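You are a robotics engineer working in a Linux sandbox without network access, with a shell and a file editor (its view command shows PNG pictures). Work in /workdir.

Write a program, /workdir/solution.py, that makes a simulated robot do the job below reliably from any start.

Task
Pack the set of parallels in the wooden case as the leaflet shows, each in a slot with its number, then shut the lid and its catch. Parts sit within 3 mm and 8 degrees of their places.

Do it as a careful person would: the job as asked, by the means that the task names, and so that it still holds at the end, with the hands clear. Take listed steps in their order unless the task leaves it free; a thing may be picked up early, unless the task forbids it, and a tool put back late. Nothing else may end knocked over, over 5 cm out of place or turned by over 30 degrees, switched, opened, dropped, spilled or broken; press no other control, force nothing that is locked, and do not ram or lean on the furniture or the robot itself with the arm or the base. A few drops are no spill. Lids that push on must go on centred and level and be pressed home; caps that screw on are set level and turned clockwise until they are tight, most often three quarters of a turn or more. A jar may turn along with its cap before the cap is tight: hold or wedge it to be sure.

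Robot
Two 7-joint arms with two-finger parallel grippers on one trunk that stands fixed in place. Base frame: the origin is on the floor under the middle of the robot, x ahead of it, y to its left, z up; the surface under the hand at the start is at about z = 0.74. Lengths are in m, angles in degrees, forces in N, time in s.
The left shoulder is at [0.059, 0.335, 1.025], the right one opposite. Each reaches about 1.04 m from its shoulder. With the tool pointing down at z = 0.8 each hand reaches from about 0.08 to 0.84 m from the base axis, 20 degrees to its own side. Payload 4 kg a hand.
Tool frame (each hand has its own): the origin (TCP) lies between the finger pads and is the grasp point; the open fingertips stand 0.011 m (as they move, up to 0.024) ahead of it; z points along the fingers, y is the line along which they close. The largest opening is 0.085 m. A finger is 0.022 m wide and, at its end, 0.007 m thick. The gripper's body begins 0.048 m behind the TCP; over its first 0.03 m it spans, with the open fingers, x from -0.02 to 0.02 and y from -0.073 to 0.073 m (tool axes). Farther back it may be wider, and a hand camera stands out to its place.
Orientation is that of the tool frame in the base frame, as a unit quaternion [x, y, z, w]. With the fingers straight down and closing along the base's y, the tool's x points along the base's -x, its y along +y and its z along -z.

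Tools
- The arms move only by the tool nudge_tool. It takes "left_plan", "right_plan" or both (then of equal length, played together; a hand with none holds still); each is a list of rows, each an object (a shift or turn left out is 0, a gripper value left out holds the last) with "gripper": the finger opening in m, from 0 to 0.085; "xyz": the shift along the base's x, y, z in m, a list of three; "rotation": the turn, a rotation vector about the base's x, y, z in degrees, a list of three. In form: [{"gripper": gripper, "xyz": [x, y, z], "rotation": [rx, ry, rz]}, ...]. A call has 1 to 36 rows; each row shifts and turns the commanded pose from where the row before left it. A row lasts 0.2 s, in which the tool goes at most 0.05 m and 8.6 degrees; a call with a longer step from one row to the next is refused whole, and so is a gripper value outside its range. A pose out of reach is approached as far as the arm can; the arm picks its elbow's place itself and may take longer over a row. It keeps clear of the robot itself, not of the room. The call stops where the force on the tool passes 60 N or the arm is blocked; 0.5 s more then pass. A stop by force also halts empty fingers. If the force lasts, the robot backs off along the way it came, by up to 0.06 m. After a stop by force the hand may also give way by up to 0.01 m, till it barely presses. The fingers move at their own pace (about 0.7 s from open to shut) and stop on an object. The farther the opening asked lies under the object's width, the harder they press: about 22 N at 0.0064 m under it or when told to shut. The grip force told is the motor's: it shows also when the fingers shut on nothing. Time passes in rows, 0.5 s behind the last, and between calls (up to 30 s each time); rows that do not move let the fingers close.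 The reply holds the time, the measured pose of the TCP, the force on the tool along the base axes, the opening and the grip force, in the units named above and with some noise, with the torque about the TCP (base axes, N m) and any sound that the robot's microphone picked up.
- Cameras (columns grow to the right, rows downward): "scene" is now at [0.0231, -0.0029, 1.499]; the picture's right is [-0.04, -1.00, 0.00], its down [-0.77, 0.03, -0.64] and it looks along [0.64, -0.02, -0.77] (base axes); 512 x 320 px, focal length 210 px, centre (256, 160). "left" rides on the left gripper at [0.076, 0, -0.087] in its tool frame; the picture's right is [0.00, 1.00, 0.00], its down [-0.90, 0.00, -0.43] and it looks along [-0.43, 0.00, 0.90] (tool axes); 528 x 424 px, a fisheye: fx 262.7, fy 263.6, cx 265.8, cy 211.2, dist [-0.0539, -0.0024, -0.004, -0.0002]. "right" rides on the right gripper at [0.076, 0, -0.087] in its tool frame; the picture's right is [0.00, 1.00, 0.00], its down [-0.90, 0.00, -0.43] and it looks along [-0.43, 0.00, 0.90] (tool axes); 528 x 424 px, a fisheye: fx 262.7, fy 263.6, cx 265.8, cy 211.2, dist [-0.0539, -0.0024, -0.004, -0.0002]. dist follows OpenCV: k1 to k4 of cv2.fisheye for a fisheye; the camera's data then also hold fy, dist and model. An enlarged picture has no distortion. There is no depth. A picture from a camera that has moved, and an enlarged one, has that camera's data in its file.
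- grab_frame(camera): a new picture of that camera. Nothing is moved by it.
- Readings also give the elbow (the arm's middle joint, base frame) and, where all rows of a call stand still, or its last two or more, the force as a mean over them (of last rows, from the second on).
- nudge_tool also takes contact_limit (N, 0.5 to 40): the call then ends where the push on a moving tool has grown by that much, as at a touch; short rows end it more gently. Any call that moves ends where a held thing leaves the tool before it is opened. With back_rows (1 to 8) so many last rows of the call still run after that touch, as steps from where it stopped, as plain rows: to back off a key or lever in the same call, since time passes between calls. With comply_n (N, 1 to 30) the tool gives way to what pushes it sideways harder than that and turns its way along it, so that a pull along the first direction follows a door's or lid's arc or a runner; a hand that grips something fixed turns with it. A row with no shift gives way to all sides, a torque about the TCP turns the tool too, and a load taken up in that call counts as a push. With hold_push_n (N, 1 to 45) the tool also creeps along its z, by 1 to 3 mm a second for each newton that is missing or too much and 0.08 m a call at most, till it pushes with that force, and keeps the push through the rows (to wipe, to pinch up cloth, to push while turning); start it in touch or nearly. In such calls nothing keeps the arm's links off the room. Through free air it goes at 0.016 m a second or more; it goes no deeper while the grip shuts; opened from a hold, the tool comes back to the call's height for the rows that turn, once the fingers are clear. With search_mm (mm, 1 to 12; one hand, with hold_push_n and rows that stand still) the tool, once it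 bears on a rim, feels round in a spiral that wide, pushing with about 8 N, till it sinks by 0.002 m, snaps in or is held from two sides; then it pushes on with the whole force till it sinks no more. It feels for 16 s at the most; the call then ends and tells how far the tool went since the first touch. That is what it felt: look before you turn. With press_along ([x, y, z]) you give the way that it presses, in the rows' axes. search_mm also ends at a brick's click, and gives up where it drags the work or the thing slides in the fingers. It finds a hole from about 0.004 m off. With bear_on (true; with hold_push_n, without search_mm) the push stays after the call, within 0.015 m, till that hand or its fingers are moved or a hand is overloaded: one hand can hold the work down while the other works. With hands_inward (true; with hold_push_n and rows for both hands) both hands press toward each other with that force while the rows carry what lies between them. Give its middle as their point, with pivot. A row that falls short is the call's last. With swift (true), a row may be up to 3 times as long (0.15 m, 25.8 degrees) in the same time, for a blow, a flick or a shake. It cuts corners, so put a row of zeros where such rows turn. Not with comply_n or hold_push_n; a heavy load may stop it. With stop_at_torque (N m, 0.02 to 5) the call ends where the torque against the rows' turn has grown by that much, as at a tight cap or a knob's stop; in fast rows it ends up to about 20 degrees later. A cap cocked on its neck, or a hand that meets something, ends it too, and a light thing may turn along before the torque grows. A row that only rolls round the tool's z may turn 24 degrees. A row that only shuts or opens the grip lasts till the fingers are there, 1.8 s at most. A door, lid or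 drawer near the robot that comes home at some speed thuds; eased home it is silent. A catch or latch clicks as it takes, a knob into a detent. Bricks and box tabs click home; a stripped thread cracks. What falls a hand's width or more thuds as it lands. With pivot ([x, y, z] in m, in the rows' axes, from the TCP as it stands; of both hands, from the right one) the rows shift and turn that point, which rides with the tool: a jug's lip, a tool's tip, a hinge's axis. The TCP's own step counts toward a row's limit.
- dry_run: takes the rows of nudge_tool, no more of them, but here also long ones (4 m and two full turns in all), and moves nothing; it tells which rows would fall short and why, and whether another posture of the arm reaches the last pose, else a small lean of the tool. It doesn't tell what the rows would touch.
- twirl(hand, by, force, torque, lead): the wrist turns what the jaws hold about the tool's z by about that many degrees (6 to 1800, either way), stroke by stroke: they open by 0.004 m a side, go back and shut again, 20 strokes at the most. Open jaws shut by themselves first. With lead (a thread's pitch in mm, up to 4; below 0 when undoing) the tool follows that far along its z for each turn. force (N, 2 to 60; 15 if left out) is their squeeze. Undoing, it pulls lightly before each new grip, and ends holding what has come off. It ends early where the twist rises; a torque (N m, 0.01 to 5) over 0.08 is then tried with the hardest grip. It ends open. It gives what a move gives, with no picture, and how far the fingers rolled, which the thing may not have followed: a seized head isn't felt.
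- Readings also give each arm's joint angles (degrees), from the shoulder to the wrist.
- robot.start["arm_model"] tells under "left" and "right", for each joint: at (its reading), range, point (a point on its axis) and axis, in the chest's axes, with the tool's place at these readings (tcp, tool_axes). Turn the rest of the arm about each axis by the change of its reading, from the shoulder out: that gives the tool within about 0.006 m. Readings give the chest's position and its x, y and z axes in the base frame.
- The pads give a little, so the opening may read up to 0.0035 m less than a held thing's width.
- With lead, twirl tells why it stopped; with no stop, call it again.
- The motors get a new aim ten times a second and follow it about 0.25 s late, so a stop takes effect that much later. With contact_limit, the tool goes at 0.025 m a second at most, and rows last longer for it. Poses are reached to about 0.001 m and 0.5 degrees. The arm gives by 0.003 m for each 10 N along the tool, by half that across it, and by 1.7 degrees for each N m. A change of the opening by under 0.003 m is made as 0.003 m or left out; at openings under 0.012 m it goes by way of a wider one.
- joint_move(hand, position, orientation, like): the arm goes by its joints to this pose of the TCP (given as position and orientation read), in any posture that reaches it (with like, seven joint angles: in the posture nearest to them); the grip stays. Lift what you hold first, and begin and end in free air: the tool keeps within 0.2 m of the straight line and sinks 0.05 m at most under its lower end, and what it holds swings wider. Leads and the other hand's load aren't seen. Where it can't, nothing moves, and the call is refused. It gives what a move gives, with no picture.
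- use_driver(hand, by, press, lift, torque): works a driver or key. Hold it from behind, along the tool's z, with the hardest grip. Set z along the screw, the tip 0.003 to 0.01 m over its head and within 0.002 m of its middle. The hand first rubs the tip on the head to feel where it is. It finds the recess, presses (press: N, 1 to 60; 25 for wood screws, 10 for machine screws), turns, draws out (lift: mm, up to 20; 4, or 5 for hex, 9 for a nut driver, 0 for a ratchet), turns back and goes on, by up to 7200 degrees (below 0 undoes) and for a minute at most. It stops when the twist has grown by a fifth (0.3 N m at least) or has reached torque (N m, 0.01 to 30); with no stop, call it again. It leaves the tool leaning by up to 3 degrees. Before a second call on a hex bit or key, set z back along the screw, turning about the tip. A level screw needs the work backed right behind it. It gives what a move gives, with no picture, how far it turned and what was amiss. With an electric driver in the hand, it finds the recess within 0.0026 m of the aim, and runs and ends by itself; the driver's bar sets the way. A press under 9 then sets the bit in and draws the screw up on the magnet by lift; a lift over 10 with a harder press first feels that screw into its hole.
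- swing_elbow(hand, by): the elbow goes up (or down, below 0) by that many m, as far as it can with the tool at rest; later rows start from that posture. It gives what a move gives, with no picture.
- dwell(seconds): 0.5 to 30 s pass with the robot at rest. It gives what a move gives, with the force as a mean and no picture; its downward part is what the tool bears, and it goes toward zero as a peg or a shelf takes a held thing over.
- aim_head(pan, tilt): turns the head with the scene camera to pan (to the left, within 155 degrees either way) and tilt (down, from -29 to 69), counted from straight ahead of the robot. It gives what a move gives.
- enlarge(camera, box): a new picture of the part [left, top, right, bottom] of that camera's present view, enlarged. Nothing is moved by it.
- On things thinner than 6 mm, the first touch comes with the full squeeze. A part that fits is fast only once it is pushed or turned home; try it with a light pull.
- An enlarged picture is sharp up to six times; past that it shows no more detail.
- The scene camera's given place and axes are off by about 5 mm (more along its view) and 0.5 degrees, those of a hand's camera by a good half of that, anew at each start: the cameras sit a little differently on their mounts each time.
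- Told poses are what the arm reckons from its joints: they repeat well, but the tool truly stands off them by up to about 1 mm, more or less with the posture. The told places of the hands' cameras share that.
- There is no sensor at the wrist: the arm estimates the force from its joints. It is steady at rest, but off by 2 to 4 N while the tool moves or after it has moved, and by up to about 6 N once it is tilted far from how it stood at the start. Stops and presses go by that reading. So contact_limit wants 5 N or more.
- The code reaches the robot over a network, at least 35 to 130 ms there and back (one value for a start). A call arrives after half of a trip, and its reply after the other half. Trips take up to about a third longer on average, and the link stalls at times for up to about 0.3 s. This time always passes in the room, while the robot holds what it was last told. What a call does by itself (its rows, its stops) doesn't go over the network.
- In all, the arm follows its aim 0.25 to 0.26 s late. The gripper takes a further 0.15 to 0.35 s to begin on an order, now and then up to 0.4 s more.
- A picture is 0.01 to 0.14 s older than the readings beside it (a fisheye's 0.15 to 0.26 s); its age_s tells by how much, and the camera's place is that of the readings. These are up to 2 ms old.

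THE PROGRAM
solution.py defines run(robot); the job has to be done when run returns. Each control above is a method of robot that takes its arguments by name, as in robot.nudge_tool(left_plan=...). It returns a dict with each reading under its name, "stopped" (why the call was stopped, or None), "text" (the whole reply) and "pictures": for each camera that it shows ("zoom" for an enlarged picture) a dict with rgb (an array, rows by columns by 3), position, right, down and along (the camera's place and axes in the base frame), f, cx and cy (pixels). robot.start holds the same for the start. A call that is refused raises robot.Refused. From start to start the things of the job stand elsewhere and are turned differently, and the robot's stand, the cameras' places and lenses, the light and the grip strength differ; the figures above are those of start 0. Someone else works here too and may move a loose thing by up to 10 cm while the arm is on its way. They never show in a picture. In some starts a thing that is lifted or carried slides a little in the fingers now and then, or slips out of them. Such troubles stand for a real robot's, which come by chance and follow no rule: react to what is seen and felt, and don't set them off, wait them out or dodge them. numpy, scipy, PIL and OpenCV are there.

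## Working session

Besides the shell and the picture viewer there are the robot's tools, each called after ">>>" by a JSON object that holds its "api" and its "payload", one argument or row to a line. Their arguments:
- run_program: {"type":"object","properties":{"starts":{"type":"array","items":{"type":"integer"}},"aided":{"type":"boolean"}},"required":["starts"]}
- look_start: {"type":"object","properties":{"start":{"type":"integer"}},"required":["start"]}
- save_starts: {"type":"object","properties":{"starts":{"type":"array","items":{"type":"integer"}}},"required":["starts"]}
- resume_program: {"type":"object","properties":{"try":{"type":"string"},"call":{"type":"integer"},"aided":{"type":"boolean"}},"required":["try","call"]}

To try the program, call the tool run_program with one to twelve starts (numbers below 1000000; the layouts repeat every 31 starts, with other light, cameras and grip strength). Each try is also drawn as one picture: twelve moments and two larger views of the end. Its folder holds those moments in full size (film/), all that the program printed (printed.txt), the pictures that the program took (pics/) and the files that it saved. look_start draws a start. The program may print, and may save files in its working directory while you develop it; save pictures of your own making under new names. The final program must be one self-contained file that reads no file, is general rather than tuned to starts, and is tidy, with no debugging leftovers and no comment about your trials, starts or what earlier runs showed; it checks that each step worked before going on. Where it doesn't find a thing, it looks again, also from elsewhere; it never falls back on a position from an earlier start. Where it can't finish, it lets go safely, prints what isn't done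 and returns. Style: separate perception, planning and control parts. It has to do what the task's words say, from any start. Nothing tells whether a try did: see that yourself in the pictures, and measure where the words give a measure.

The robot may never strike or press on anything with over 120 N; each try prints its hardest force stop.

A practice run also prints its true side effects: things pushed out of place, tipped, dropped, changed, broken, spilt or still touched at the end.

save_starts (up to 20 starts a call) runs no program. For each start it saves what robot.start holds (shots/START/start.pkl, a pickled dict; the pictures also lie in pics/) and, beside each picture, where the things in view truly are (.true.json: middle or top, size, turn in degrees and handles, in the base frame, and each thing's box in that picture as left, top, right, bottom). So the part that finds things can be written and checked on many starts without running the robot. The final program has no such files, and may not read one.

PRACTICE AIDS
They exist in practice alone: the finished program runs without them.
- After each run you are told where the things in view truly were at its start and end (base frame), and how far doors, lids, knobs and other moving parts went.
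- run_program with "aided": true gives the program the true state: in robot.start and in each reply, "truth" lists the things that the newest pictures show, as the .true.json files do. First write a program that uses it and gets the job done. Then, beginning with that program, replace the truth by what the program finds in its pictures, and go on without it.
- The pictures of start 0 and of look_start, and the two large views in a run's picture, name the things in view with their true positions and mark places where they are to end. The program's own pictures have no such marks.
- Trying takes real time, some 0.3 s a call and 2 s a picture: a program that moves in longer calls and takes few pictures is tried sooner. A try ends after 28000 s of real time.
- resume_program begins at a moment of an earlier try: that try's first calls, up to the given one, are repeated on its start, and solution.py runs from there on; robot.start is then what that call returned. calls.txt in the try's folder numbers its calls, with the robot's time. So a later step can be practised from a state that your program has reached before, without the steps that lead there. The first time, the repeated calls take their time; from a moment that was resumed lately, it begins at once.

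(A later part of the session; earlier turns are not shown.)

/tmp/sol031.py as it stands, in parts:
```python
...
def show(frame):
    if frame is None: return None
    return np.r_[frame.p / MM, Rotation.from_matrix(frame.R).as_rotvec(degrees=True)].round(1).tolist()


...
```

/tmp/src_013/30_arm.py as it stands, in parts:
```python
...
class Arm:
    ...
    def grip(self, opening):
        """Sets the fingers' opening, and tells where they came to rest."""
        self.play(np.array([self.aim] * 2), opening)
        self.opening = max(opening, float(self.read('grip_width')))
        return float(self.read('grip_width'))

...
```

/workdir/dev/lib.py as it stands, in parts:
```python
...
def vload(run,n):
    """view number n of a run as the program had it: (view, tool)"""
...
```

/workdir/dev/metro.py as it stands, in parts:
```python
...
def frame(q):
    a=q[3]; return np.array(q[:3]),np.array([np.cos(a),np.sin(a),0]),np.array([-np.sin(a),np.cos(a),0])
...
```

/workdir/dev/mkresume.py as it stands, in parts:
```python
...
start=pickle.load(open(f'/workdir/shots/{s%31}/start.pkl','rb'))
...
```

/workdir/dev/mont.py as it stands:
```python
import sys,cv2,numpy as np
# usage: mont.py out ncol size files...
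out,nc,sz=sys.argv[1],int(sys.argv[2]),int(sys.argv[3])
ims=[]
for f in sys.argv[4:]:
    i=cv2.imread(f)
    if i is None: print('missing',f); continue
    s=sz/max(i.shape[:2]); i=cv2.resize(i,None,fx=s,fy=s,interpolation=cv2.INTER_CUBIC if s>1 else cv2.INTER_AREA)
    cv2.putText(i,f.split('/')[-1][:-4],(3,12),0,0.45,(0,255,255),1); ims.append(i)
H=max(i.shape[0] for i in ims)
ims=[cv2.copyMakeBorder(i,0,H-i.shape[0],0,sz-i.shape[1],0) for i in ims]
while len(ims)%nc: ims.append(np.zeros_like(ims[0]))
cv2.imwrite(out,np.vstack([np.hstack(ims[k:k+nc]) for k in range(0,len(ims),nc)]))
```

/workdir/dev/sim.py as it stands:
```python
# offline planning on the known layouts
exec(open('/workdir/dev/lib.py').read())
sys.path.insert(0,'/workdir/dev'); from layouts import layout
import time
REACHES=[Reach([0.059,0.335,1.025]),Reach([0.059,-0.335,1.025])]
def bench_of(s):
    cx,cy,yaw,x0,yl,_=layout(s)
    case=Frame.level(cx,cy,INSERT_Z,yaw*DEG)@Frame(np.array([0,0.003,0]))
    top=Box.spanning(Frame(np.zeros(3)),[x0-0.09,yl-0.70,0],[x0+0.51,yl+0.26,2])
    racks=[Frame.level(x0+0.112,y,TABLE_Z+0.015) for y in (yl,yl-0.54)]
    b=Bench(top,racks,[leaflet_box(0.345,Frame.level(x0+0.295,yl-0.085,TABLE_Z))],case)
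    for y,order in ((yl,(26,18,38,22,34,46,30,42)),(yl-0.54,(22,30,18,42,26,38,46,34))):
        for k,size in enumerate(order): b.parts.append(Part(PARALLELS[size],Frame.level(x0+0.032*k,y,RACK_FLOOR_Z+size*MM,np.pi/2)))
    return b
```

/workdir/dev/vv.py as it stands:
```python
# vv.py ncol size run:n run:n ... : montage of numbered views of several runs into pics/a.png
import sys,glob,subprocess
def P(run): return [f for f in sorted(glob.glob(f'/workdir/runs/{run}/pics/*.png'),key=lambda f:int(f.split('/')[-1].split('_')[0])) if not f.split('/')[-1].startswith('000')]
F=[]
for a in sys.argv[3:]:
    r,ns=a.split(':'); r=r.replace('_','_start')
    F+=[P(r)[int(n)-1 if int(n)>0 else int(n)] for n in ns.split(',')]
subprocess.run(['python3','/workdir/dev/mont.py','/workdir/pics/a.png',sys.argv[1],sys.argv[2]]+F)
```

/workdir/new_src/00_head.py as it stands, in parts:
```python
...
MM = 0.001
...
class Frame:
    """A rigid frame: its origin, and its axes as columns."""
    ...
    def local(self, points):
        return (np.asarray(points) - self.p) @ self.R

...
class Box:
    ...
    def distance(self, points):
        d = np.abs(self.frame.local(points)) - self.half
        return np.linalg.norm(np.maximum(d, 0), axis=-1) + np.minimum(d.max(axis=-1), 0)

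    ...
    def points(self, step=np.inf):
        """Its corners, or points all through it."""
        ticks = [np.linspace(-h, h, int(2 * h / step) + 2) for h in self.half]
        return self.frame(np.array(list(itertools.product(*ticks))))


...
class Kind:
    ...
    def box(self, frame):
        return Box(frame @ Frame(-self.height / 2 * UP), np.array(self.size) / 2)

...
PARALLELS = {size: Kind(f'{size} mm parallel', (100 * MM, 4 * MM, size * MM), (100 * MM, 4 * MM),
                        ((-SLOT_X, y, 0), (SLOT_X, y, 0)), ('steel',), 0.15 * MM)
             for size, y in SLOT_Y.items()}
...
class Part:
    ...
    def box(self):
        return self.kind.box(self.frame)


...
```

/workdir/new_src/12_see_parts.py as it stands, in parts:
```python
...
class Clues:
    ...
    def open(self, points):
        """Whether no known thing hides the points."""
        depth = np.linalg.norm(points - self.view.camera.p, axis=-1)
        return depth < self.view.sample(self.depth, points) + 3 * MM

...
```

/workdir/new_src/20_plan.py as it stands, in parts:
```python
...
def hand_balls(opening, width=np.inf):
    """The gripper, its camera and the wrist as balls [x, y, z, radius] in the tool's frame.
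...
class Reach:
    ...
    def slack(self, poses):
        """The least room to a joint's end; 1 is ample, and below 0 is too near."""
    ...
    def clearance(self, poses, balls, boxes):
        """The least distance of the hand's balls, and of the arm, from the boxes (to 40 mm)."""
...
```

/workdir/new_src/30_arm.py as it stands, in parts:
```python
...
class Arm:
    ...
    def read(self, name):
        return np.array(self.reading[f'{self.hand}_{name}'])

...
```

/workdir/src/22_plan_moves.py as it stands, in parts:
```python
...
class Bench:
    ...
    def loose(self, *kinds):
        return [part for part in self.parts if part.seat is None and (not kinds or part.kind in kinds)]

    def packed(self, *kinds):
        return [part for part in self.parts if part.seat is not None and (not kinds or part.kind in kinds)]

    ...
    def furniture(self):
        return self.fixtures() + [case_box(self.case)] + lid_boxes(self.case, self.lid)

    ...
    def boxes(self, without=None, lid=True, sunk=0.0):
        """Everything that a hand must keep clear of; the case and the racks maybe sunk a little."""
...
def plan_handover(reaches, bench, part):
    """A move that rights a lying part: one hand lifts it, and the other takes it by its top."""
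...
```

```bash
cd /workdir && sed -n 132,160p runs/042_start317/log.txt | cut -c1-250; grep -n " 5[3-5][0-9]\.[0-9]" runs/042_start317/calls.txt | cut -c1-300 | head -30; python3 dev/vv.py 3 440 042_317:61,64,65
```

```text
 472.8 v056 TAKE 38 mm parallel left [0.4, -0.3, -0.0, 0.0, -0.0, -0.1] 0.68 cost 0.98 grip [0.0, 0.0, 3.9]
 476.2 v056   pinch 0.004 [0.1 0.7 1. ]
 482.6 v056 !! left stopped in row 18 (left hand): the held thing left the tool; the commanded pose is now the measured one [] False [ 64.7  34.1  36.  120.6 -43.4  16.1 -74.8]
 484.0 v056 TROUBLE the 38 mm parallel slipped out of the fingers
 504.3 v060   guess 38 mm parallel 0.65 0.68 [0.462 0.125 0.742] [-0.  1. -0.] 1.0 True
 504.3 v060   guess 38 mm parallel 0.64 0.68 [0.462 0.125 0.742] [-0.  1. -0.] 1.0 True
 504.3 v060   guess 38 mm parallel 0.61 0.68 [0.462 0.125 0.742] [ 0.  1. -0.] 1.0 True
 504.3 v060   guess 38 mm parallel 0.44 0.68 [0.462 0.125 0.742] [0. 1. 0.] 1.0 True
 504.3 v060   guess 38 mm parallel 0.35 0.67 [0.462 0.125 0.742] [-0.  1.  0.] 1.0 True
 504.3 v060   guess 38 mm parallel 0.25 0.52 [0.462 0.125 0.744] [0.01 0.99 0.11] 0.97 True
 504.3 v060 FOUND 38 mm parallel near [0.4513 0.0752] 4 moved []
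 532.1 v064   guess 38 mm parallel 0.79 0.68 [0.462 0.125 0.742] [-0.  1. -0.] 1.0 True
 532.1 v064   guess 38 mm parallel 0.79 0.68 [0.462 0.125 0.742] [ 0. -1.  0.] 1.0 True
 532.1 v064   guess 38 mm parallel 0.78 0.68 [0.462 0.125 0.742] [-0.  1. -0.] 1.0 True
 532.1 v064   guess 38 mm parallel 0.74 0.68 [0.462 0.125 0.742] [0. 1. 0.] 1.0 True
 532.1 v064   guess 38 mm parallel 0.73 0.68 [0.462 0.125 0.742] [-0. -1. -0.] 1.0 True
 532.1 v064   guess 38 mm parallel 0.73 0.68 [0.462 0.125 0.742] [ 0.  1. -0.] 1.0 True
 532.1 v064 FOUND 38 mm parallel near [0.4622 0.1253] 4 moved []
 548.8 v065 TAKE 38 mm parallel left [0.2, -0.1, -0.3, -0.0, 0.0, 0.0] 0.77 cost 3.96 grip [-3.9, 22.3, -19.0]
 552.7 v065 TROUBLE the 38 mm parallel did not come between the fingers
 573.5 v069   guess 38 mm parallel 0.74 0.64 [0.462 0.126 0.742] [-0.  1.  0.] 0.94 True
 573.5 v069   guess 38 mm parallel 0.73 0.63 [0.462 0.125 0.742] [ 0. -1.  0.] 0.94 True
 573.5 v069   guess 38 mm parallel 0.73 0.63 [0.462 0.125 0.742] [ 0. -1. -0.] 0.94 True
 573.5 v069   guess 38 mm parallel 0.73 0.64 [0.462 0.125 0.742] [0. 1. 0.] 0.94 True
 573.5 v069   guess 38 mm parallel 0.73 0.64 [0.462 0.126 0.742] [-0.  1. -0.] 0.94 True
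 573.5 v069   guess 38 mm parallel 0.68 0.63 [0.462 0.125 0.742] [ 0. -1.  0.] 0.94 True
 573.5 v069 FOUND 38 mm parallel near [0.4801 0.12  ] 4 moved []
 588.5 v070 TAKE 38 mm parallel left [0.0, -0.0, -0.3, 0.0, -0.0, 0.0] 0.78 cost 3.96 grip [-3.9, 22.3, -19.0]
 593.0 v070 TROUBLE the 38 mm parallel did not come between the fingers
225:225 532.1 s nudge_tool
226:226 532.1 s enlarge
227:227 548.8 s nudge_tool
228:228 548.8 s enlarge
229:229 550.6 s nudge_tool
230:230 551.6 s nudge_tool
231:231 552.7 s nudge_tool
232:232 554.9 s nudge_tool
233:233 554.9 s enlarge
```

View /workdir/pics/a.png

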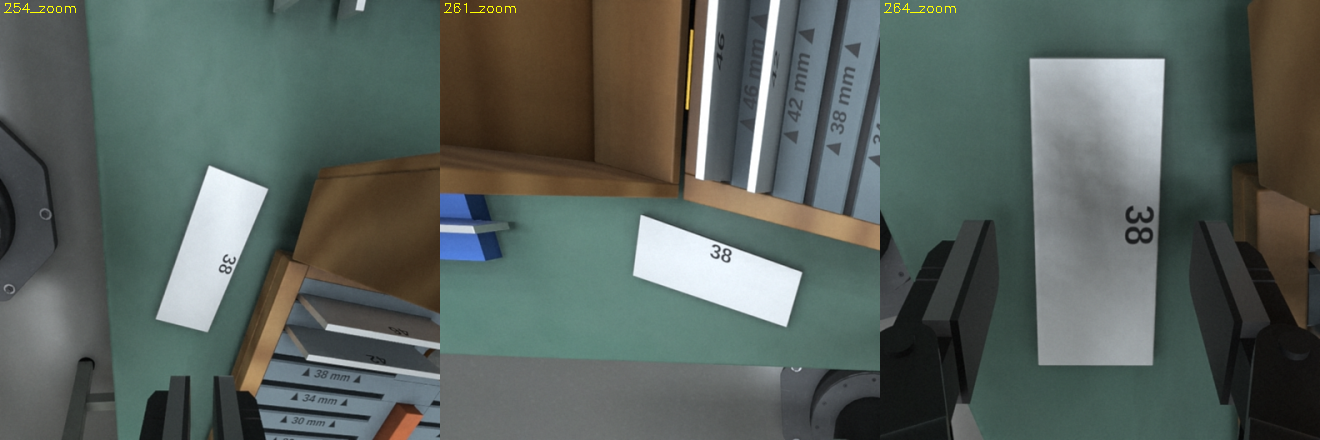

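```bash
cd /workdir && export OMP_NUM_THREADS=1 && cat dev/mkresume.py; cat > /tmp/e5.py <<'EOF'
exec(open('/workdir/dev/sim.py').read())
v,tool=vload('042_start317',65)
b=v.bench
print([(p.kind.name,p.seat) for p in b.parts])
print(tool.p,tool.R[:,2], v.load)
v,_=vload('042_start317',64); 
kind=PARALLELS[38]
b2=vload('042_start317',65)[0].bench
part=[p for p in b2.parts if p.kind is kind and p.frame.p[2]<0.75][0]
part.astray=True
m=plan_handover(REACHES,b2,part)
print(m.cost,show(m.grip.tool),m.grip.opening,m.grip.cost)
t=m.start@m.grip.tool
pose=m.reach.pose(t); print(pose, m.reach.slack(pose))
for i,bx in enumerate(b2.boxes(without=part)):
    c=m.reach.clearance(pose,hand_balls(m.grip.opening,m.grip.width),[bx])[0]
    if c<0.02: print(i,bx.frame.p,bx.half,round(c*1e3,2))
EOF
python3 /tmp/e5.py
```

```text
# mkresume.py RUN VIEW: writes dev/state.py (state at that view) and prints the call to resume at
exec(open('/workdir/dev/lib.py').read())
import base64,os
run,n=sys.argv[1],int(sys.argv[2]); s=int(run.split('start')[1])
start=pickle.load(open(f'/workdir/shots/{s%31}/start.pkl','rb'))
arms={}; bench=None
for k in range(n,0,-1):
    f=f'/workdir/runs/{run}/v{k:03d}.pkl'
    if not os.path.exists(f): continue
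    meta,hand,tool,mount,tint,opening,state,load,*_=pickle.load(open(f,'rb'))
    arms.setdefault(hand,(mount,tint,load if k==n else None)); bench=bench or state
pics={h:{k:v for k,v in start['pictures'][h].items() if k!='rgb'} for h in ('left','right')}
S=dict(arms=arms,bench=bench,pics=pics,model=start['arm_model'],chest=(start['chest position'],start['chest axes']))
open('/workdir/dev/state.py','w').write(f'''
import base64
STATE = pickle.loads(base64.b64decode({base64.b64encode(pickle.dumps(S))!r}))
KINDS = {{k.name: k for k in (STONE, BOTTLE, *PARALLELS.values())}}
def resumed(robot):
    class P:
        start = {{**robot.start, 'arm_model': STATE['model'], 'chest position': STATE['chest'][0], 'chest axes': STATE['chest'][1],
                 'pictures': {{h: {{**m, 'rgb': np.full((424, 528, 3), (60, 110, 80), np.uint8)}} for h, m in STATE['pics'].items()}}}}
        Refused = robot.Refused
        def __getattr__(self, name): return getattr(robot, name)
    proxy = P()
    if 'Proxy' in globals(): LOG['robot'] = proxy = Proxy(proxy)
    job = Job(proxy); log(job=job); d = STATE['bench']
    for arm in job.arms:
        mount, arm.tint, load = STATE['arms'][arm.hand]; arm.mount = Frame(*mount)
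        arm.load = load and Part(KINDS[load[0]], Frame(*load[1:]))
    job.bench = Bench(Box(Frame(d['top'][0]), d['top'][1]), [Frame(*r) for r in d['racks']], [Box(Frame(p, R), h) for p, R, h in d['leaflets']], Frame(*d['case']), [Part(KINDS[k], Frame(p, R), s) for k, p, R, s in d['parts']], d['lid'])
    return job
''')
calls=[l.split() for l in open(f'/workdir/runs/{run}/calls.txt')]
print('resume',run,'call',int([c for c in calls if c[-1] in ('enlarge','grab_frame')][n-1][0])-1)
[('38 mm parallel', None), ('30 mm parallel', None), ('26 mm parallel', None), ('18 mm parallel', None), ('22 mm parallel', None), ('34 mm parallel', None), ('22 mm parallel', None), ('26 mm parallel', None), ('18 mm parallel', None), ('34 mm parallel', None), ('oil bottle', 0), ('oilstone', 0), ('46 mm parallel', 0), ('30 mm parallel', None), ('46 mm parallel', 1), ('42 mm parallel', 0), ('42 mm parallel', 1), ('38 mm parallel', None)]
[0.4608 0.125  0.7874] [ 0.0524  0.1673 -0.9845] None
3.9588447790441186 [-3.89, 22.25, -19.0, 89.75, 7.85, 7.85] 0.05 0.6111111111111112
[0.461  0.1217 0.7643 1.2665 0.0523 0.1665] [2.0203]
0 [1.0515 0.0607 0.64  ] [0.647 1.    0.1  ] 2.57
5 [0.6209 0.0084 0.7539] [0.1373 0.0973 0.014 ] 3.37
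7 [0.6534 0.1647 0.8573] [0.1403 0.1013 0.0067] 14.24
8 [0.6527 0.1612 0.9539] [0.1403 0.0068 0.027 ] 16.87
9 [0.646  0.1291 0.7678] [0.1403 0.0067 0.027 ] 12.98
10 [0.5186 0.1723 0.8608] [0.0068 0.1013 0.027 ] 6.34
25 [0.5643 0.0988 0.7829] [0.05  0.002 0.023] 2.62
28 [0.5598 0.0773 0.7809] [0.05  0.002 0.021] 4.46
```

```bash
cd /workdir && cat > solution.py <<'EOF'
import cv2
def run(robot):
    print(robot.start['text'][:1200])
    r = robot.grab_frame(camera='left')
    r = robot.grab_frame(camera='scene')
EOF
```

```text
(no output)
```

>>> {"api": "resume_program", "payload": {
  "try": "042_start317",
  "call": 229
}}

```text
start 317: the program ran to its end; ended at 551 s after 2 calls; force stops 0; side effects: parb is still touched; picture: runs/043_start317/film.png
truly, at the start (base frame, m): wooden case middle [0.62, 0.006, 0.754], turned -12.0 degrees; steel parallel middle [0.486, 0.295, 0.76], turned -90.0 degrees; steel parallel middle [0.518, 0.295, 0.756], turned -90.0 degrees; steel parallel middle [0.55, 0.295, 0.766], turned -90.0 degrees; steel parallel middle [0.582, 0.295, 0.758], turned -90.0 degrees; steel parallel middle [0.614, 0.295, 0.764], turned -90.0 degrees; steel parallel middle [0.646, 0.295, 0.77], turned -90.0 degrees; steel parallel middle [0.678, 0.295, 0.762], turned -90.0 degrees; steel parallel middle [0.71, 0.295, 0.768], turned -90.0 degrees; steel parallel middle [0.486, -0.245, 0.758], turned -90.0 degrees; steel parallel middle [0.518, -0.245, 0.762], turned -90.0 degrees; steel parallel middle [0.55, -0.245, 0.756], turned -90.0 degrees; steel parallel middle [0.582, -0.245, 0.768], turned -90.0 degrees; steel parallel middle [0.614, -0.245, 0.76], turned -90.0 degrees; steel parallel middle [0.646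, -0.245, 0.766], turned -90.0 degrees; steel parallel middle [0.678, -0.245, 0.77], turned -90.0 degrees
truly, at the end (base frame, m): wooden case middle [0.621, 0.006, 0.754], turned -12.0 degrees; steel parallel middle [0.486, 0.295, 0.76], turned -90.0 degrees; steel parallel middle [0.518, 0.295, 0.756], turned -90.0 degrees; steel parallel middle [0.462, 0.125, 0.742], turned -107.0 degrees; steel parallel middle [0.582, 0.295, 0.758], turned -90.0 degrees; steel parallel middle [0.614, 0.295, 0.764], turned -90.0 degrees; steel parallel middle [0.709, 0.069, 0.783], turned 168.0 degrees; steel parallel middle [0.681, 0.295, 0.762], turned -90.0 degrees; steel parallel middle [0.705, 0.048, 0.781], turned -12.0 degrees; steel parallel middle [0.486, -0.245, 0.758], turned -90.0 degrees; steel parallel middle [0.518, -0.245, 0.762], turned -90.0 degrees; steel parallel middle [0.55, -0.245, 0.756], turned -90.0 degrees; steel parallel middle [0.56, 0.077, 0.781], turned 168.0 degrees; steel parallel middle [0.614, -0.245, 0.76], turned -90.0 degrees; steel parallel middle [0.646, -0.245, 0.766], turned -90.0 degrees; steel parallel middle [0.565, 0.099, 0.783], turned 168.0 degrees
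time_s: 550.6
left_position: [0.4613, 0.1219, 0.7771]
left_orientation: [0.802, 0.592, 0.073, -0.048]
left_wrist_force: [0.1, 0.4, 1.4]
left_torque: [-0.14, -0.05, -0.16]
left_grip_width: 0.0504
left_finger_force: 0.1
left_joint angles: [57.0, 45.9, 35.9, 103.9, -23.7, 40.5, -84.0]
left_elbow: [0.2308, 0.0782, 1.315]
right_position: [0.4192, -0.4791, 1.0697]
right_orientation: [1.0, -0.002, 0.002, 0.002]
right_wrist_force: [0.6, -0.4, 0.1]
right_torque: [0.09, -0.02, -0.2]
right_grip_width: 0.01
right_finger_force: 0.0
right_joint angles: [7.0, 11.7, 37.1, 91.0, -7.1, 79.5, 30.6]
right_elbow: [0.1488, -0.326, 1.4359]
left joints allow a turn about the tool's z of: [330.0, -130.0]
chest position: [0.0002, 0.0001, 1.0247]
chest axes: [[1.0, 0.0, 0.0], [0.0, 1.0, 0.0], [0.0, 0.0, 1.0]]
stopped in row 5 (left hand): the force on the tool changed by as much as was asked; the commanded pose now lies on the row's line, as far along as the tool got
```

```bash
cd /workdir && export OMP_NUM_THREADS=1 && ls runs/043_start317 runs/043_start317/pics runs/043_start317/film | tail -30; cat > /tmp/e6.py <<'EOF'
exec(open('/workdir/dev/sim.py').read())
b2=vload('042_start317',65)[0].bench
tool=Frame(np.array([0.4613, 0.1219, 0.7771]),Rotation.from_quat([0.802, 0.592, 0.073, -0.048]).as_matrix())
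balls=hand_balls(0.0504)
for p in b2.packed():
    d=p.box().distance(tool(balls[:,:3]))-balls[:,3]
    k=d.argmin(); pts=p.box().points(1*MM)
    near=pts[np.linalg.norm(pts-tool(balls[k,:3]),axis=1).argmin()]
    print(p.kind.name,round(d.min()*1e3,1),(balls[k]*1e3).round(1),'plate point in tool',(tool.local(near)*1e3).round(1))
for i,bx in enumerate(b2.furniture()):
    d=bx.distance(tool(balls[:,:3]))-balls[:,3]; k=d.argmin()
    if d.min()<0.03: print(i,round(d.min()*1e3,1),(balls[k]*1e3).round(1))
part=[p for p in b2.loose() if p.frame.p[2]<0.75][0]
print((tool.local(part.box().points(1.0))*1e3).round(1))
EOF
python3 /tmp/e6.py
```

```text
runs/043_start317:
calls.txt
film
film.png
pics
printed.txt
solution.py

runs/043_start317/film:
00_0s.png
01_21s.png
02_58s.png
03_107s.png
04_137s.png
05_167s.png
06_209s.png
07_252s.png
08_339s.png
09_412s.png
10_516s.png
11_551s.png

runs/043_start317/pics:
267_left.json
267_left.png
268_scene.json
268_scene.png
oil bottle 113.1 [  6.   52.1 -68.3  12. ] plate point in tool [  4.8 169.4 -24.8]
oilstone 134.1 [ -6.   52.1 -68.3  12. ] plate point in tool [-53.9 177.4 -10.7]
46 mm parallel 7.3 [  6.   39.4 -37.7  12. ] plate point in tool [  6.5  55.9 -27.6]
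46 mm parallel 145.2 [  6.   56.3 -78.6  12. ] plate point in tool [ 20.1 203.  -23.8]
42 mm parallel 9.9 [ -6.   39.4 -37.7  12. ] plate point in tool [-11.8  57.5 -26.8]
42 mm parallel 146.5 [  6.   56.3 -78.6  12. ] plate point in tool [  1.7 204.7 -23. ]
3 3.0 [ 0.  31.2  7.6  8. ]
4 19.9 [  84.    0. -100.   21.]
5 16.0 [  50.   30. -160.   22.]
6 15.4 [ 7.5 28.7 17.1  3.5]
7 12.2 [  50.   30. -160.   22.]
[[ 47.2 -19.3  41.7]
 [ 46.9  18.7  42.1]
 [ 46.5 -19.3  45.7]
 [ 46.2  18.7  46. ]
 [-51.3 -19.7  24.4]
 [-51.5  18.3  24.7]
 [-52.  -19.8  28.3]
 [-52.2  18.2  28.6]]
```

View /workdir/runs/043_start317/film.png

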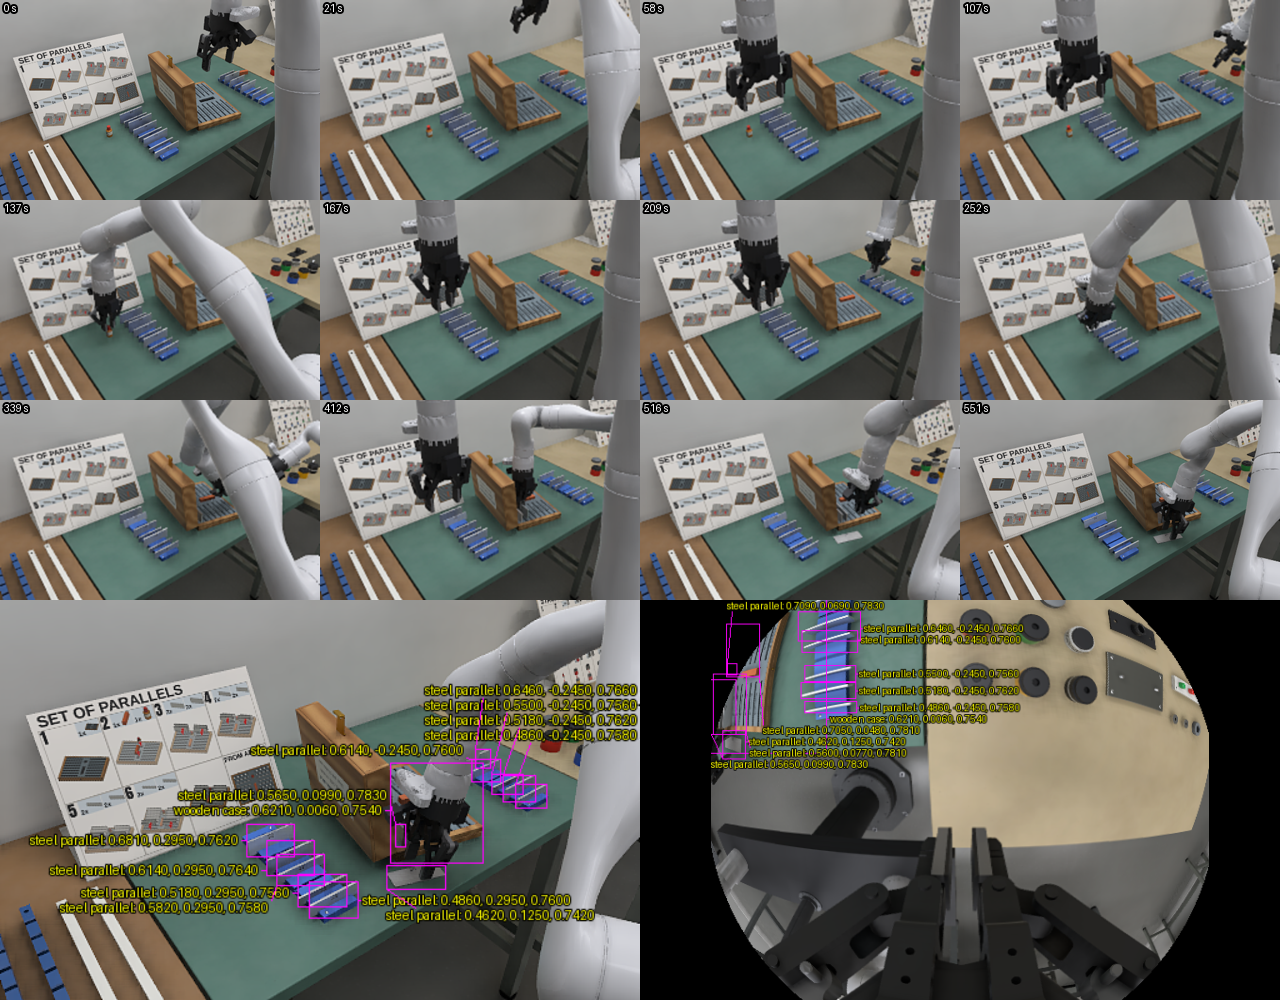

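```bash
cd /workdir; sed -n 1,270p src/00_head.py
```

```text
"""Packs a set of parallels into its wooden case, then shuts the lid and its catch.

The order is the leaflet's: oilstone and oil bottle, then the parallels from the tallest
pair (at the hinge) to the lowest, then the lid, then the catch.

The file has four parts: what is known of the things, perception, planning and control.
Lengths are in metres and angles in radians, but for the rows sent to the robot.
"""
import itertools
from contextlib import contextmanager
from dataclasses import dataclass, field, replace
from functools import cache, cached_property, partial

import cv2
import numpy as np
from numpy.lib.stride_tricks import sliding_window_view
from scipy.ndimage import uniform_filter
from scipy.optimize import least_squares, linear_sum_assignment
from scipy.sparse import csr_array
from scipy.sparse.csgraph import dijkstra
from scipy.spatial.transform import Rotation

MM = 0.001
DEG = np.pi / 180
UP = np.array([0.0, 0.0, 1.0])


class Hopeless(Exception):
    """It is of no use, or not safe, to go on with the job."""


class Trouble(Exception):
    """A step did not work."""
    patience = 3                # how often the very same may happen before other parts go first


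class Missing(Trouble):
    """A search of the whole bench was in vain."""


class Lost(Trouble):
    """A part is no longer where it was known to be."""

    def __init__(self, kind, point, how):
        super().__init__(f'the {kind.name} {how}')
        self.kind, self.point = kind, point


class Slipped(Lost):
    """A part has left the fingers, which says nothing against the plan for it."""
    patience = np.inf


class Pushed(Lost):
    """A part has been shifted toward a place where a hand can take it."""
    patience = 7


# ======================================================================================
# The things and the robot
# ======================================================================================
TABLE_Z = 0.74

# The case's frame: origin in the middle of the insert's top, x along the slots, y to the hinge.
CASE_HALF, INSERT_HALF = np.array([137.3, 97.3]) * MM, np.array([124.6, 89.7]) * MM
CASE_HEIGHT = 28 * MM
INSERT_Z = TABLE_Z + CASE_HEIGHT
RECESS_DEPTH = 8 * MM
SLOT_X, SLOT_PITCH, SLOT_LENGTH, SLOT_WIDTH = 73.9 * MM, 22 * MM, 101.5 * MM, 4.8 * MM
SLOT_LEAN = 7 * DEG                                     # how far a parallel can lean in its slot
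SIZES = (46, 42, 38, 34, 30, 26, 22, 18)                # the slots' numbers, from the hinge on
SLOT_Y = {size: (3.5 - row) * SLOT_PITCH for row, size in enumerate(SIZES)}
POCKET_Y, POCKET_SIZE = -27.9 * MM, (17.7 * MM, 72.2 * MM)
HOLE_Y, HOLE_RADIUS = 52 * MM, 11.8 * MM
ARROW_SIZE = (6.4 * MM, 7.0 * MM)                       # the triangles beside each number
ARROWS = np.array([[side * SLOT_X + end * 21 * MM, y - 9 * MM, 0.0]
                   for side in (-1, 1) for end in (-1, 1) for y in SLOT_Y.values()])
HINGE = np.array([0.0, 99.0, 0.3]) * MM
LID_OPEN, LID_LENGTH, LID_DEPTH, LID_WALL = 100 * DEG, 196.5 * MM, 48 * MM, 7.5 * MM
HASP_PIVOT = np.array([198.7, 18.0]) * MM               # along the lid, and up from its rim
HASP_LENGTH, HASP_WIDTH = 38 * MM, 26 * MM
HASP_OPEN, HASP_STOP = 80 * DEG, 100 * DEG

RACK_SIZE, RACK_FLOOR_Z = np.array([264.0, 70.0, 15.0]) * MM, TABLE_Z + 7 * MM
FLOORS = np.array([TABLE_Z, RACK_FLOOR_Z, TABLE_Z + RACK_SIZE[2], INSERT_Z - RECESS_DEPTH, INSERT_Z])
LEAFLET_HEIGHT, LEAFLET_LEAN = 0.305, 30 * DEG
CAP_HEIGHT, BOTTLE_SHOULDER = 15 * MM, 19 * MM          # both down from the oil bottle's top

UPPER_ARM, FOREARM, WRIST_TO_TCP = 0.4208, 0.3143, 0.3095
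FINGER_WIDTH, FULL_OPENING = 22 * MM, 85 * MM
CAMERA_PLACE = np.array([0.0763, 0.0, -0.0866])         # in the tool's frame
CAMERA_AXES = np.array([[0.0, -0.9026, -0.4305], [1.0, 0.0, 0.0], [0.0, -0.4305, 0.9026]])


def unit(v):
    return v / np.linalg.norm(v, axis=-1, keepdims=True)


def wrap(angle, period=2 * np.pi):
    return (angle + period / 2) % period - period / 2


def turn(vector):
    """The rotation matrix of a rotation vector, or of several."""
    return Rotation.from_rotvec(vector).as_matrix()


def level_distance(a, b):
    return np.linalg.norm(a[:2] - b[:2])


def azimuth(v):
    return np.arctan2(v[..., 1], v[..., 0])


def heading(angle):
    return np.array([np.cos(angle), np.sin(angle), 0.0])


def upturn(way):
    """The least turn, as a rotation vector, that makes a direction point up."""
    return np.cross(way, UP) / np.sinc(np.arccos(np.clip(way[2], -1, 1)) / np.pi)


@dataclass
class Frame:
    """A rigid frame: its origin, and its axes as columns."""
    p: np.ndarray
    R: np.ndarray = field(default_factory=lambda: np.eye(3))

    @staticmethod
    def level(x, y, z, yaw=0.0):
        return Frame(np.array([x, y, z], float), turn(yaw * UP))

    @property
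    def yaw(self):
        return azimuth(self.R[:, 0])

    def __call__(self, points):
        return self.p + np.asarray(points) @ self.R.T

    def local(self, points):
        return (np.asarray(points) - self.p) @ self.R

    def __matmul__(self, other):
        return Frame(self(other.p), self.R @ other.R)

    def inverse(self):
        return Frame(-self.p @ self.R, self.R.T)

    def shifted(self, by):
        return Frame(self.p + by, self.R)

    def turned(self, vector, about):
        spin = turn(vector)
        return Frame(about + spin @ (self.p - about), spin @ self.R)


@dataclass
class Box:
    frame: Frame
    half: np.ndarray

    @staticmethod
    def spanning(frame, low, high):
        low, high = np.array(low, float), np.array(high, float)
        return Box(frame @ Frame((low + high) / 2), np.abs(high - low) / 2)

    def grown(self, by):
        return Box(self.frame, self.half + by)

    def distance(self, points):
        d = np.abs(self.frame.local(points)) - self.half
        return np.linalg.norm(np.maximum(d, 0), axis=-1) + np.minimum(d.max(axis=-1), 0)

    def entry(self, eye, ways):
        """At what multiple of each way a sight line from the eye enters the box; infinite if never."""
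        start, ways = self.frame.local(eye), ways @ self.frame.R + 1e-12
        near, far = (-start - np.sign(ways) * self.half) / ways, (np.sign(ways) * self.half - start) / ways
        near, far = np.maximum(near.max(axis=-1), 0), far.min(axis=-1)
        return np.where(near < far, near, np.inf)

    def hides(self, eye, points):
        return self.entry(eye, points - eye) < 1

    def points(self, step=np.inf):
        """Its corners, or points all through it."""
        ticks = [np.linspace(-h, h, int(2 * h / step) + 2) for h in self.half]
        return self.frame(np.array(list(itertools.product(*ticks))))


@dataclass(frozen=True)
class Kind:
    """A kind of part. Its frame has the origin in the middle of its top, and x along it."""
    name: str
    size: tuple             # length, width and height
    top: tuple              # length and width of the top face
    seats: tuple            # x, y and turn of its places in the case
    colours: tuple
    bevel: float = 0.0      # how far inside its true edges it seems to end
    is_round: bool = False

    @property
    def height(self):
        return self.size[2]

    def box(self, frame):
        return Box(frame @ Frame(-self.height / 2 * UP), np.array(self.size) / 2)

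    def seat(self, k):
        x, y, yaw = self.seats[k]
        return Frame.level(x, y, self.height - RECESS_DEPTH, yaw)


STONE = Kind('oilstone', (70 * MM, 16 * MM, 20 * MM), (70 * MM, 16 * MM),
             ((0, POCKET_Y, np.pi / 2),), ('stone', 'glare'), 0.35 * MM)
BOTTLE = Kind('oil bottle', (22 * MM, 22 * MM, 44 * MM), (12.4 * MM, 12.4 * MM),
              ((0, HOLE_Y, 0),), ('cap', 'oil'), is_round=True)
PARALLELS = {size: Kind(f'{size} mm parallel', (100 * MM, 4 * MM, size * MM), (100 * MM, 4 * MM),
                        ((-SLOT_X, y, 0), (SLOT_X, y, 0)), ('steel',), 0.15 * MM)
             for size, y in SLOT_Y.items()}
ALL_KINDS = (STONE, BOTTLE, *PARALLELS.values())

# How much redder and bluer than the green bench top things are, as logarithms.
HUES = {'bench': (0.0, 0.0), 'insert': (0.12, 0.13), 'steel': (0.24, 0.08), 'rack': (-0.05, 0.5),
        'wood': (0.48, -0.25), 'stone': (0.85, -0.28), 'cap': (0.8, 0.03), 'oil': (0.68, -0.58)}


@dataclass(eq=False)
class Part:
    kind: Kind
    frame: Frame
    seat: int = None        # which of its kind's seats it is packed in
    astray: bool = False    # whether it had to be searched for
    tries: int = 0          # how often a hand has set out for it

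    def box(self):
        return self.kind.box(self.frame)


def case_box(case):
    return Box.spanning(case, np.r_[-CASE_HALF, -CASE_HEIGHT], np.r_[CASE_HALF, 0])


def lid_frame(case, angle):
    """The lid opened by `angle`: origin on the hinge, axes like the case's when it is shut."""
    return case @ Frame(HINGE, turn([-angle, 0.0, 0.0]))


def hasp_frame(case, lid, angle):
    """The hasp raised by `angle` from the lid's front: origin on its pivot, -y along it."""
    pivot = np.array([0.0, -HASP_PIVOT[0], HASP_PIVOT[1]])
    return lid_frame(case, lid) @ Frame(pivot, turn([np.pi / 2 - angle, 0.0, 0.0]))


def tip_reach(opening):
    """How far the fingertips stand ahead of the TCP; they swing back as the fingers open."""
    link, out = 57.2 * MM, opening / 2 - 5 * MM
    return 24 * MM - 0.93 * (link - np.sqrt(link ** 2 - out ** 2))


def finger_boxes(tool, opening):
    """The two fingers, the links behind them and the palm."""
    gap, tip = opening / 2 / MM + 0.3, tip_reach(opening) / MM
    spans = np.array([[[-12, gap, tip - 40], [12, gap + 14, tip + 1]],
                      [[-20, gap, -80], [20, gap + 40, tip - 40]],
                      [[-20, 0, -80], [20, 40, -50]]]) * MM
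    return [Box.spanning(tool @ Frame.level(0, 0, 0, side), *span) for side in (0, np.pi) for span in spans]
```

```bash
cd /workdir && sed -n 86,226p runs/042_start321/log.txt | grep -v guess | cut -c1-200; cat src/24_plan_case.py
```

```text
 367.9 v048   seated [0.56 0.16 0.5  0.42]
 367.9 v048 DRAG [] None
 377.8 v049 TAKE 46 mm parallel right [0.4, -0.0, -0.0, 0.0, 0.0, 0.0] 0.58 cost 2.17 grip [0.0, 0.0, 11.9]
 381.5 v049   pinch 0.0073 [-7.2 -0.5  8.2]
 384.7 v049 TROUBLE the 46 mm parallel did not come between the fingers
 397.4 v053 FOUND 46 mm parallel near [ 0.7099 -0.195 ] 4 moved ['34']
 423.6 v054 TAKE 46 mm parallel right [-0.2, -0.5, 0.1, -0.0, -0.1, -0.1] 0.58 cost 1.18 grip [0.0, 0.0, 11.9]
 427.3 v054   pinch 0.0059 [-10.8   0.4   5.8]
 440.4 v055   case [0.5, -0.5, -0.0, 0.0, 0.0, 0.1]
 440.4 v055   held [(0.65, [0.7, -0.1, -0.9, -0.0, -0.1, -0.0]), (0.62, [0.2, -0.1, -1.8, -0.0, 0.0, -0.0]), (0.52, [-0.9, -0.1, -4.2, -0.0, 2.3, -0.0])]
 443.9 v056   case [0.3, -0.1, 0.0, 0.0, 0.0, -0.0]
 443.9 v056   held [(0.67, [0.7, -0.2, -0.9, -0.0, -0.1, 0.0]), (0.64, [0.2, -0.1, -1.8, 0.0, 0.0, -0.0]), (0.57, [-0.8, -0.1, -4.2, 0.0, 1.9, 0.0])]
 445.9 v056   stage True [-0.3, 0.4, -0.0, 0.1, -0.2, -0.2] [-0.4  0.8 -1.1]
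 447.1 v056   stage True [-0.3, 0.4, -0.5, 0.1, -0.2, -0.2] [-0.4  0.8 -1. ]
 449.8 v056   stage True [0.4, -0.6, 0.9, -0.0, 0.5, 0.2] [-0.1  1.5 -0.8]
 451.6 v056   seat [1.6, -0.1, -8.4, -0.0, 0.5, 0.2] [-0.2  0.9 -0.5]
 457.9 v057   case [0.1, -0.2, -0.0, 0.0, 0.0, -0.1]
 457.9 v057   seated [0.32 0.29 0.28 0.21 0.29 0.31]
 460.7 v058   case [-0.3, -0.0, 0.0, 0.0, 0.0, -0.0]
 460.7 v058   seated [0.3  0.26 0.27 0.07 0.25 0.33]
 460.7 v058 TROUBLE the 46 mm parallel is not in its place
 478.8 v062 FOUND 46 mm parallel near [ 0.5314 -0.0106] 4 moved []
 497.8 v063 TAKE 46 mm parallel left [0.8, -2.7, -0.0, -0.0, 0.0, 0.3] 0.52 cost 0.97 grip [-4.2, 0.0, 3.6]
 501.5 v063   pinch 0.0032 [ 0.7 -0.1  0.4]
 504.4 v064   case [0.1, 1.0, 0.0, 0.0, 0.0, 0.0]
 504.4 v064   held [(0.36, [0.8, -0.6, -0.0, -0.0, 0.0, -0.1]), (0.36, [0.5, -0.6, -4.7, -0.0, 0.0, -0.0]), (0.31, [0.3, -0.5, -5.6, 0.0, 3.6, 0.0])]
 507.7 v065   case [-0.0, 0.1, -0.0, 0.0, 0.0, -0.0]
 507.7 v065   held [(0.46, [0.6, -0.7, -0.0, -0.0, 0.1, -0.0]), (0.49, [0.3, -0.6, -5.2, -0.0, 0.0, -0.0]), (0.42, [0.3, -0.6, -6.0, -0.0, 1.2, -0.0])]
 509.4 v065   stage True [-0.5, -0.3, -0.1, -0.3, 0.3, -0.3] [ 0.5 -0.1  0.5]
 510.7 v065   stage True [-0.0, 0.4, 0.0, 0.2, 0.0, 0.3] [ 0.6 -0.3 -0.2]
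 513.3 v065   stage True [0.6, 0.3, 0.6, 0.0, -0.2, -0.1] [ 1.8  0.2 -0.8]
 515.1 v065   seat [1.6, -1.4, 2.9, 0.0, -0.1, -0.1] [ 1.4 -0.1  0.5]
 521.4 v066   case [-0.3, -0.4, -0.0, 0.0, 0.0, 0.0]
 521.4 v066   seated [0.28 0.28 0.25 0.22 0.25 0.27]
 523.8 v067   case [0.3, 0.1, 0.0, 0.0, 0.0, -0.1]
 523.8 v067   seated [0.37 0.32 0.3  0.08 0.32 0.33]
 523.8 v067 TROUBLE the 46 mm parallel is not in its place
 548.9 v071 FOUND 46 mm parallel near [ 0.5311 -0.0112] 4 moved []
 569.1 v072 TAKE 46 mm parallel left [0.2, -0.0, -0.1, -0.0, -0.0, -0.1] 0.56 cost 0.64 grip [-4.2, 0.0, 3.6]
 572.8 v072   pinch 0.0041 [2.  0.5 1.2]
 581.2 v073   case [-0.5, 0.6, 0.0, 0.0, 0.0, 0.1]
 581.2 v073   held [(0.57, [0.1, -0.1, -0.2, 0.0, -0.0, 0.1]), (0.52, [-0.1, -0.0, -0.8, 0.0, 0.0, 0.1]), (0.42, [0.1, -0.0, -0.5, 0.0, 0.3, 0.1])]
 584.7 v074   case [0.1, -0.1, -0.0, 0.0, 0.0, 0.0]
 584.7 v074   held [(0.66, [0.2, -0.1, -0.2, 0.0, -0.0, 0.0]), (0.61, [0.0, -0.1, -0.8, 0.0, 0.0, 0.0]), (0.52, [0.1, -0.1, -0.8, 0.0, 0.6, 0.0])]
 586.5 v074   stage True [-0.5, 0.0, -0.3, -0.3, 0.4, -0.1] [ 0.6 -0.1 -0.9]
 587.8 v074   stage True [0.7, -0.2, -0.5, 0.1, 0.2, -0.1] [ 1.3 -0.6 -1.7]
 590.4 v074   stage True [-0.4, 0.1, 1.0, 0.0, -0.0, -0.1] [0.7 0.3 0.3]
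 592.2 v074   seat [0.7, -0.2, 0.2, 0.0, -0.3, -0.1] [-2.1  3.4  8.5]
 598.6 v075   case [0.0, -0.4, 0.0, 0.0, 0.0, -0.0]
 598.6 v075   seated [0.62 0.33 0.32 0.32 0.35 0.2 ]
 634.2 v075 PUSH behind [145. -24.   0.] tool z [ 0.37 -0.52 -0.77] went [145. -25.  -0.] [ 3.  -0.1  4.4]
 635.5 v075 TROUBLE the 46 mm parallel had to be pushed
 648.7 v079 FOUND 46 mm parallel near [ 0.6466 -0.0402] 4 moved []
 675.6 v083 FOUND 46 mm parallel near [0.687  0.0299] 4 moved []
 675.6 v083 SPOTS 46 mm parallel []
 691.6 v084 SPOTS 46 mm parallel [([0.445, 0.574], 72), ([0.523, 0.574], 326), ([0.589, 0.574], 112), ([0.684, 0.574], 292)]
 710.5 v086   elbow left 0.07620184518394413
 714.7 v088 FOUND 46 mm parallel near [0.5234 0.5735] 4 moved []
 730.4 v089   elbow left 0.030551196990131313
 740.5 v092 FOUND 46 mm parallel near [0.6841 0.574 ] 4 moved []
 751.8 v093 SPOTS 46 mm parallel [([0.497, 0.574], 430), ([0.681, 0.574], 74)]
 759.0 v094 SPOTS 46 mm parallel []
 761.6 v095 SPOTS 46 mm parallel []
 767.9 v096 SPOTS 46 mm parallel [([0.583, 0.568], 3960)]
 789.9 v100 FOUND 46 mm parallel near [0.5829 0.5683] 4 moved []
 800.5 v101 SPOTS 46 mm parallel [([0.593, 0.568], 4509)]
 806.0 v102 SPOTS 46 mm parallel []
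 808.7 v103 SPOTS 46 mm parallel []
 826.2 v107 FOUND 46 mm parallel near [0.5482 0.0182] 4 moved []
 839.9 v107   elbow left 0.04581695227091398
 845.8 v107 PUSH behind [46. -8.  0.] tool z [-0.11 -0.63 -0.77] went [ 9. -2.  0.] [-1.2 -0.3  0.9]
 847.1 v107 TROUBLE the 46 mm parallel had to be pushed
 871.7 v111 FOUND 46 mm parallel near [ 0.5382 -0.0227] 4 moved []
 883.2 v112 TAKE 46 mm parallel right [-0.0, -0.2, -0.1, -0.0, 0.0, -0.1] 0.65 cost 1.01 grip [-4.2, 0.0, 11.6]
 887.1 v112   pinch 0.0043 [1.8 4.6 1.8]
# ---- the lid, the catch and the place of the case -------------------------------------
HASP_GAP = HASP_WIDTH + 16 * MM     # how far the fingers open around the hasp


def pinch_on_hasp(case, side, lid, lean):
    """The tool with its pads on the hasp's edges, and its wrist leaning toward the hinge."""
    axes = case.R @ turn([-lean, 0.0, 0.0]) @ turn(side * np.pi / 2 * UP) @ FINGERS_DOWN
    point = hasp_frame(case, lid, min(HASP_OPEN + (LID_OPEN - lid) / 2, HASP_STOP))([0.0, -28 * MM, 0.0])
    return Frame(point - (tip_reach(HASP_WIDTH) - 9 * MM) * axes[:, 2], axes)


def path_cost(reach, tools, opening, boxes_along):
    """A cost for a path of tool frames; infinite where it is out of reach or not clear."""
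    poses = np.array([reach.pose(tool) for tool in tools])
    slack, balls = reach.slack(poses).min(), hand_balls(opening)
    if slack < 0:
        return np.inf
    room = min(reach.clearance(pose, balls, boxes)[0] for pose, boxes in zip(poses, boxes_along))
    return np.exp(-slack / 0.4) + np.exp(-room / (4 * MM)) if room > 0 else np.inf


def plan_lid(reaches, bench):
    """An arm and the tool frames by which it lowers the lid by its hasp; or None.

    The lid turns farther than a hand can turn with it, so the hasp pivots between the pads.
    """
    fixed, plans = bench.boxes(lid=False), []
    angles = np.r_[np.linspace(LID_OPEN, 8 * DEG, 25), np.linspace(7, -1, 26) * DEG]
    for reach, side, first, last in itertools.product(
            reaches, (-1, 1), np.arange(-50, 71, 10) * DEG, np.arange(-50, 21, 10) * DEG):
        if last <= first:
            states = np.c_[angles, last + (first - last) * angles / LID_OPEN]
            some = states[[0, 5, 10, 15, 20, 25, 47]]
            cost = path_cost(reach, [pinch_on_hasp(bench.case, side, *state) for state in some], HASP_GAP,
                             (fixed + lid_boxes(bench.case, angle)[:-1] for angle, _ in some))
            plans.append((cost + 0.2 * (first ** 2 + last ** 2) + 0.1 * (last - first), reach, side, states))
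    cost, reach, side, states = min(plans, key=lambda plan: plan[0])
    tools = [pinch_on_hasp(bench.case, side, *state) for state in states]
    log(plan=('lid', round(cost, 2), reach.shoulder[1], [round(np.arctan2(-t.R[:, 2] @ bench.case.R[:, 1], -t.R[2, 2]) / DEG) for t in tools[::50]]))
    return None if np.isinf(cost) else (reach, tools)


def finger_on_hasp(case, axes, hasp):
    """The shut fingers with an edge of their tips on the outside of the hasp."""
    edge = hasp_frame(case, 0.0, hasp)([0.0, -24 * MM, 2 * MM])
    inward = axes[:, 0] * np.sign(axes[:, 0] @ case.R[:, 1])
    return Frame(edge - FINGER_WIDTH / 2 * inward - tip_reach(0.0) * axes[:, 2], axes)


def plan_catch(reaches, bench):
    """An arm and the tool frames by which it folds the hasp down and presses it home; or None."""
    boxes, plans = bench.boxes(lid=False) + lid_boxes(bench.case, 0.0)[:-1], []
    for reach, side, tilt, lean in itertools.product(
            reaches, (-1, 1), np.arange(-40, 41, 10) * DEG, np.array([4, 8, 20]) * DEG):
        swing = turn([lean, 0.0, 0.0]) @ turn([0.0, tilt, 0.0]) @ turn(side * np.pi / 2 * UP)
        axes = bench.case.R @ swing @ FINGERS_DOWN
        tools = [finger_on_hasp(bench.case, axes, hasp * DEG) for hasp in range(110, -11, -10)]
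        cost = path_cost(reach, tools[:-1:11] + tools[6:7], 0.0, itertools.repeat(boxes))
        plans.append((cost + tilt ** 2 + lean, reach, tools))
    cost, reach, tools = min(plans, key=lambda plan: plan[0])
    log(plan=('catch', round(cost, 2), reach.shoulder[1], (bench.case.R.T @ tools[0].R[:, 2]).round(2)))
    return None if np.isinf(cost) else (reach, tools)


def is_workable(reaches, bench):
    """Whether the arms reach all that is left to do at the case where it stands."""
    packed = replace(bench, parts=[])
    return (all(go_straight(reaches, bench, PARALLELS[size]) for size in SIZES[-1:] + SIZES[:-1])
            and plan_lid(reaches, packed) is not None and plan_catch(reaches, packed) is not None)


def plan_case_shifts(reaches, bench, spare):
    """Shifts of the case, one after the other, that bring it within reach with some way to spare."""
    things = bench.fixtures() + [part.box() for part in bench.loose()]
    foot = case_box(bench.case).points(0.015)
    shell = np.vstack([foot, lid_boxes(bench.case, LID_OPEN)[2].points(0.015)])
    least = min([12 * MM] + [box.distance(shell).min() for box in things])

    def is_clear(legs):
        stops = np.cumsum([0 * UP] + legs, axis=0)
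        swept = np.concatenate([shell + np.linspace(a, b, 8)[:, None] for a, b in zip(stops, stops[1:])])
        return (min(box.distance(swept).min() for box in things) >= least
                and bench.top.distance(foot + stops[-1]).max() < 0)

    shifts = [np.array([-x, y, 0.0]) for x in np.arange(0, 0.25, 0.025) for y in np.arange(-2, 3) * 0.025]
    for short, shift in itertools.product((spare, 0.0), sorted(shifts, key=np.linalg.norm)):
        ways = [[shift]] + [[shift * [share, 1, 0], shift * [1 - share, 0, 0]] for share in (0.6, 0.3, 0)]
        legs = next(filter(is_clear, ways), None) if shift.any() else []
        short_of_goal = bench.case.shifted(shift + [short, 0, 0])
        if legs is not None and is_workable(reaches, bench.with_case_at(short_of_goal)):
            return legs
    return []


def drag_stages(legs):
    """The shifts from its first place at which a dragged case is looked at."""
    steps = [np.tile(leg / count, (count, 1)) for leg in legs
             for count in [int(np.ceil(np.linalg.norm(leg) / (10 * MM)))] if count]
    return np.cumsum(np.vstack(steps), axis=0)


def plan_drag(reaches, bench, shift):
    """The move that shifts the case with the seated oilstone for a handle, or None."""
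    stone, grips, moves = bench.packed(STONE)[0], top_grips(STONE) + long_grips(STONE), []
    later = bench.with_case_at(bench.case.shifted(shift))
    for reach in reaches:
        for grip, (cost, start) in zip(grips, takings(reach, bench, stone, grips)):
            goal = start.shifted(shift)
            cost += rate(reach, [goal @ grip.tool], np.outer([0, LIFT], UP), hand_balls(grip.opening),
                         later.boxes(without=later.packed(STONE)[0]))[0]
            moves.append(Move(reach, stone, grip, start, goal, stone.seat, cost + grip.cost))
    return cheapest(moves)
```

```bash
cd /workdir && export OMP_NUM_THREADS=1 && python3 dev/vv.py 4 350 042_321:35,49,52,54,55,57,61,63,67,71,75,78,107,111,136,140
```

```text
(no output)
```

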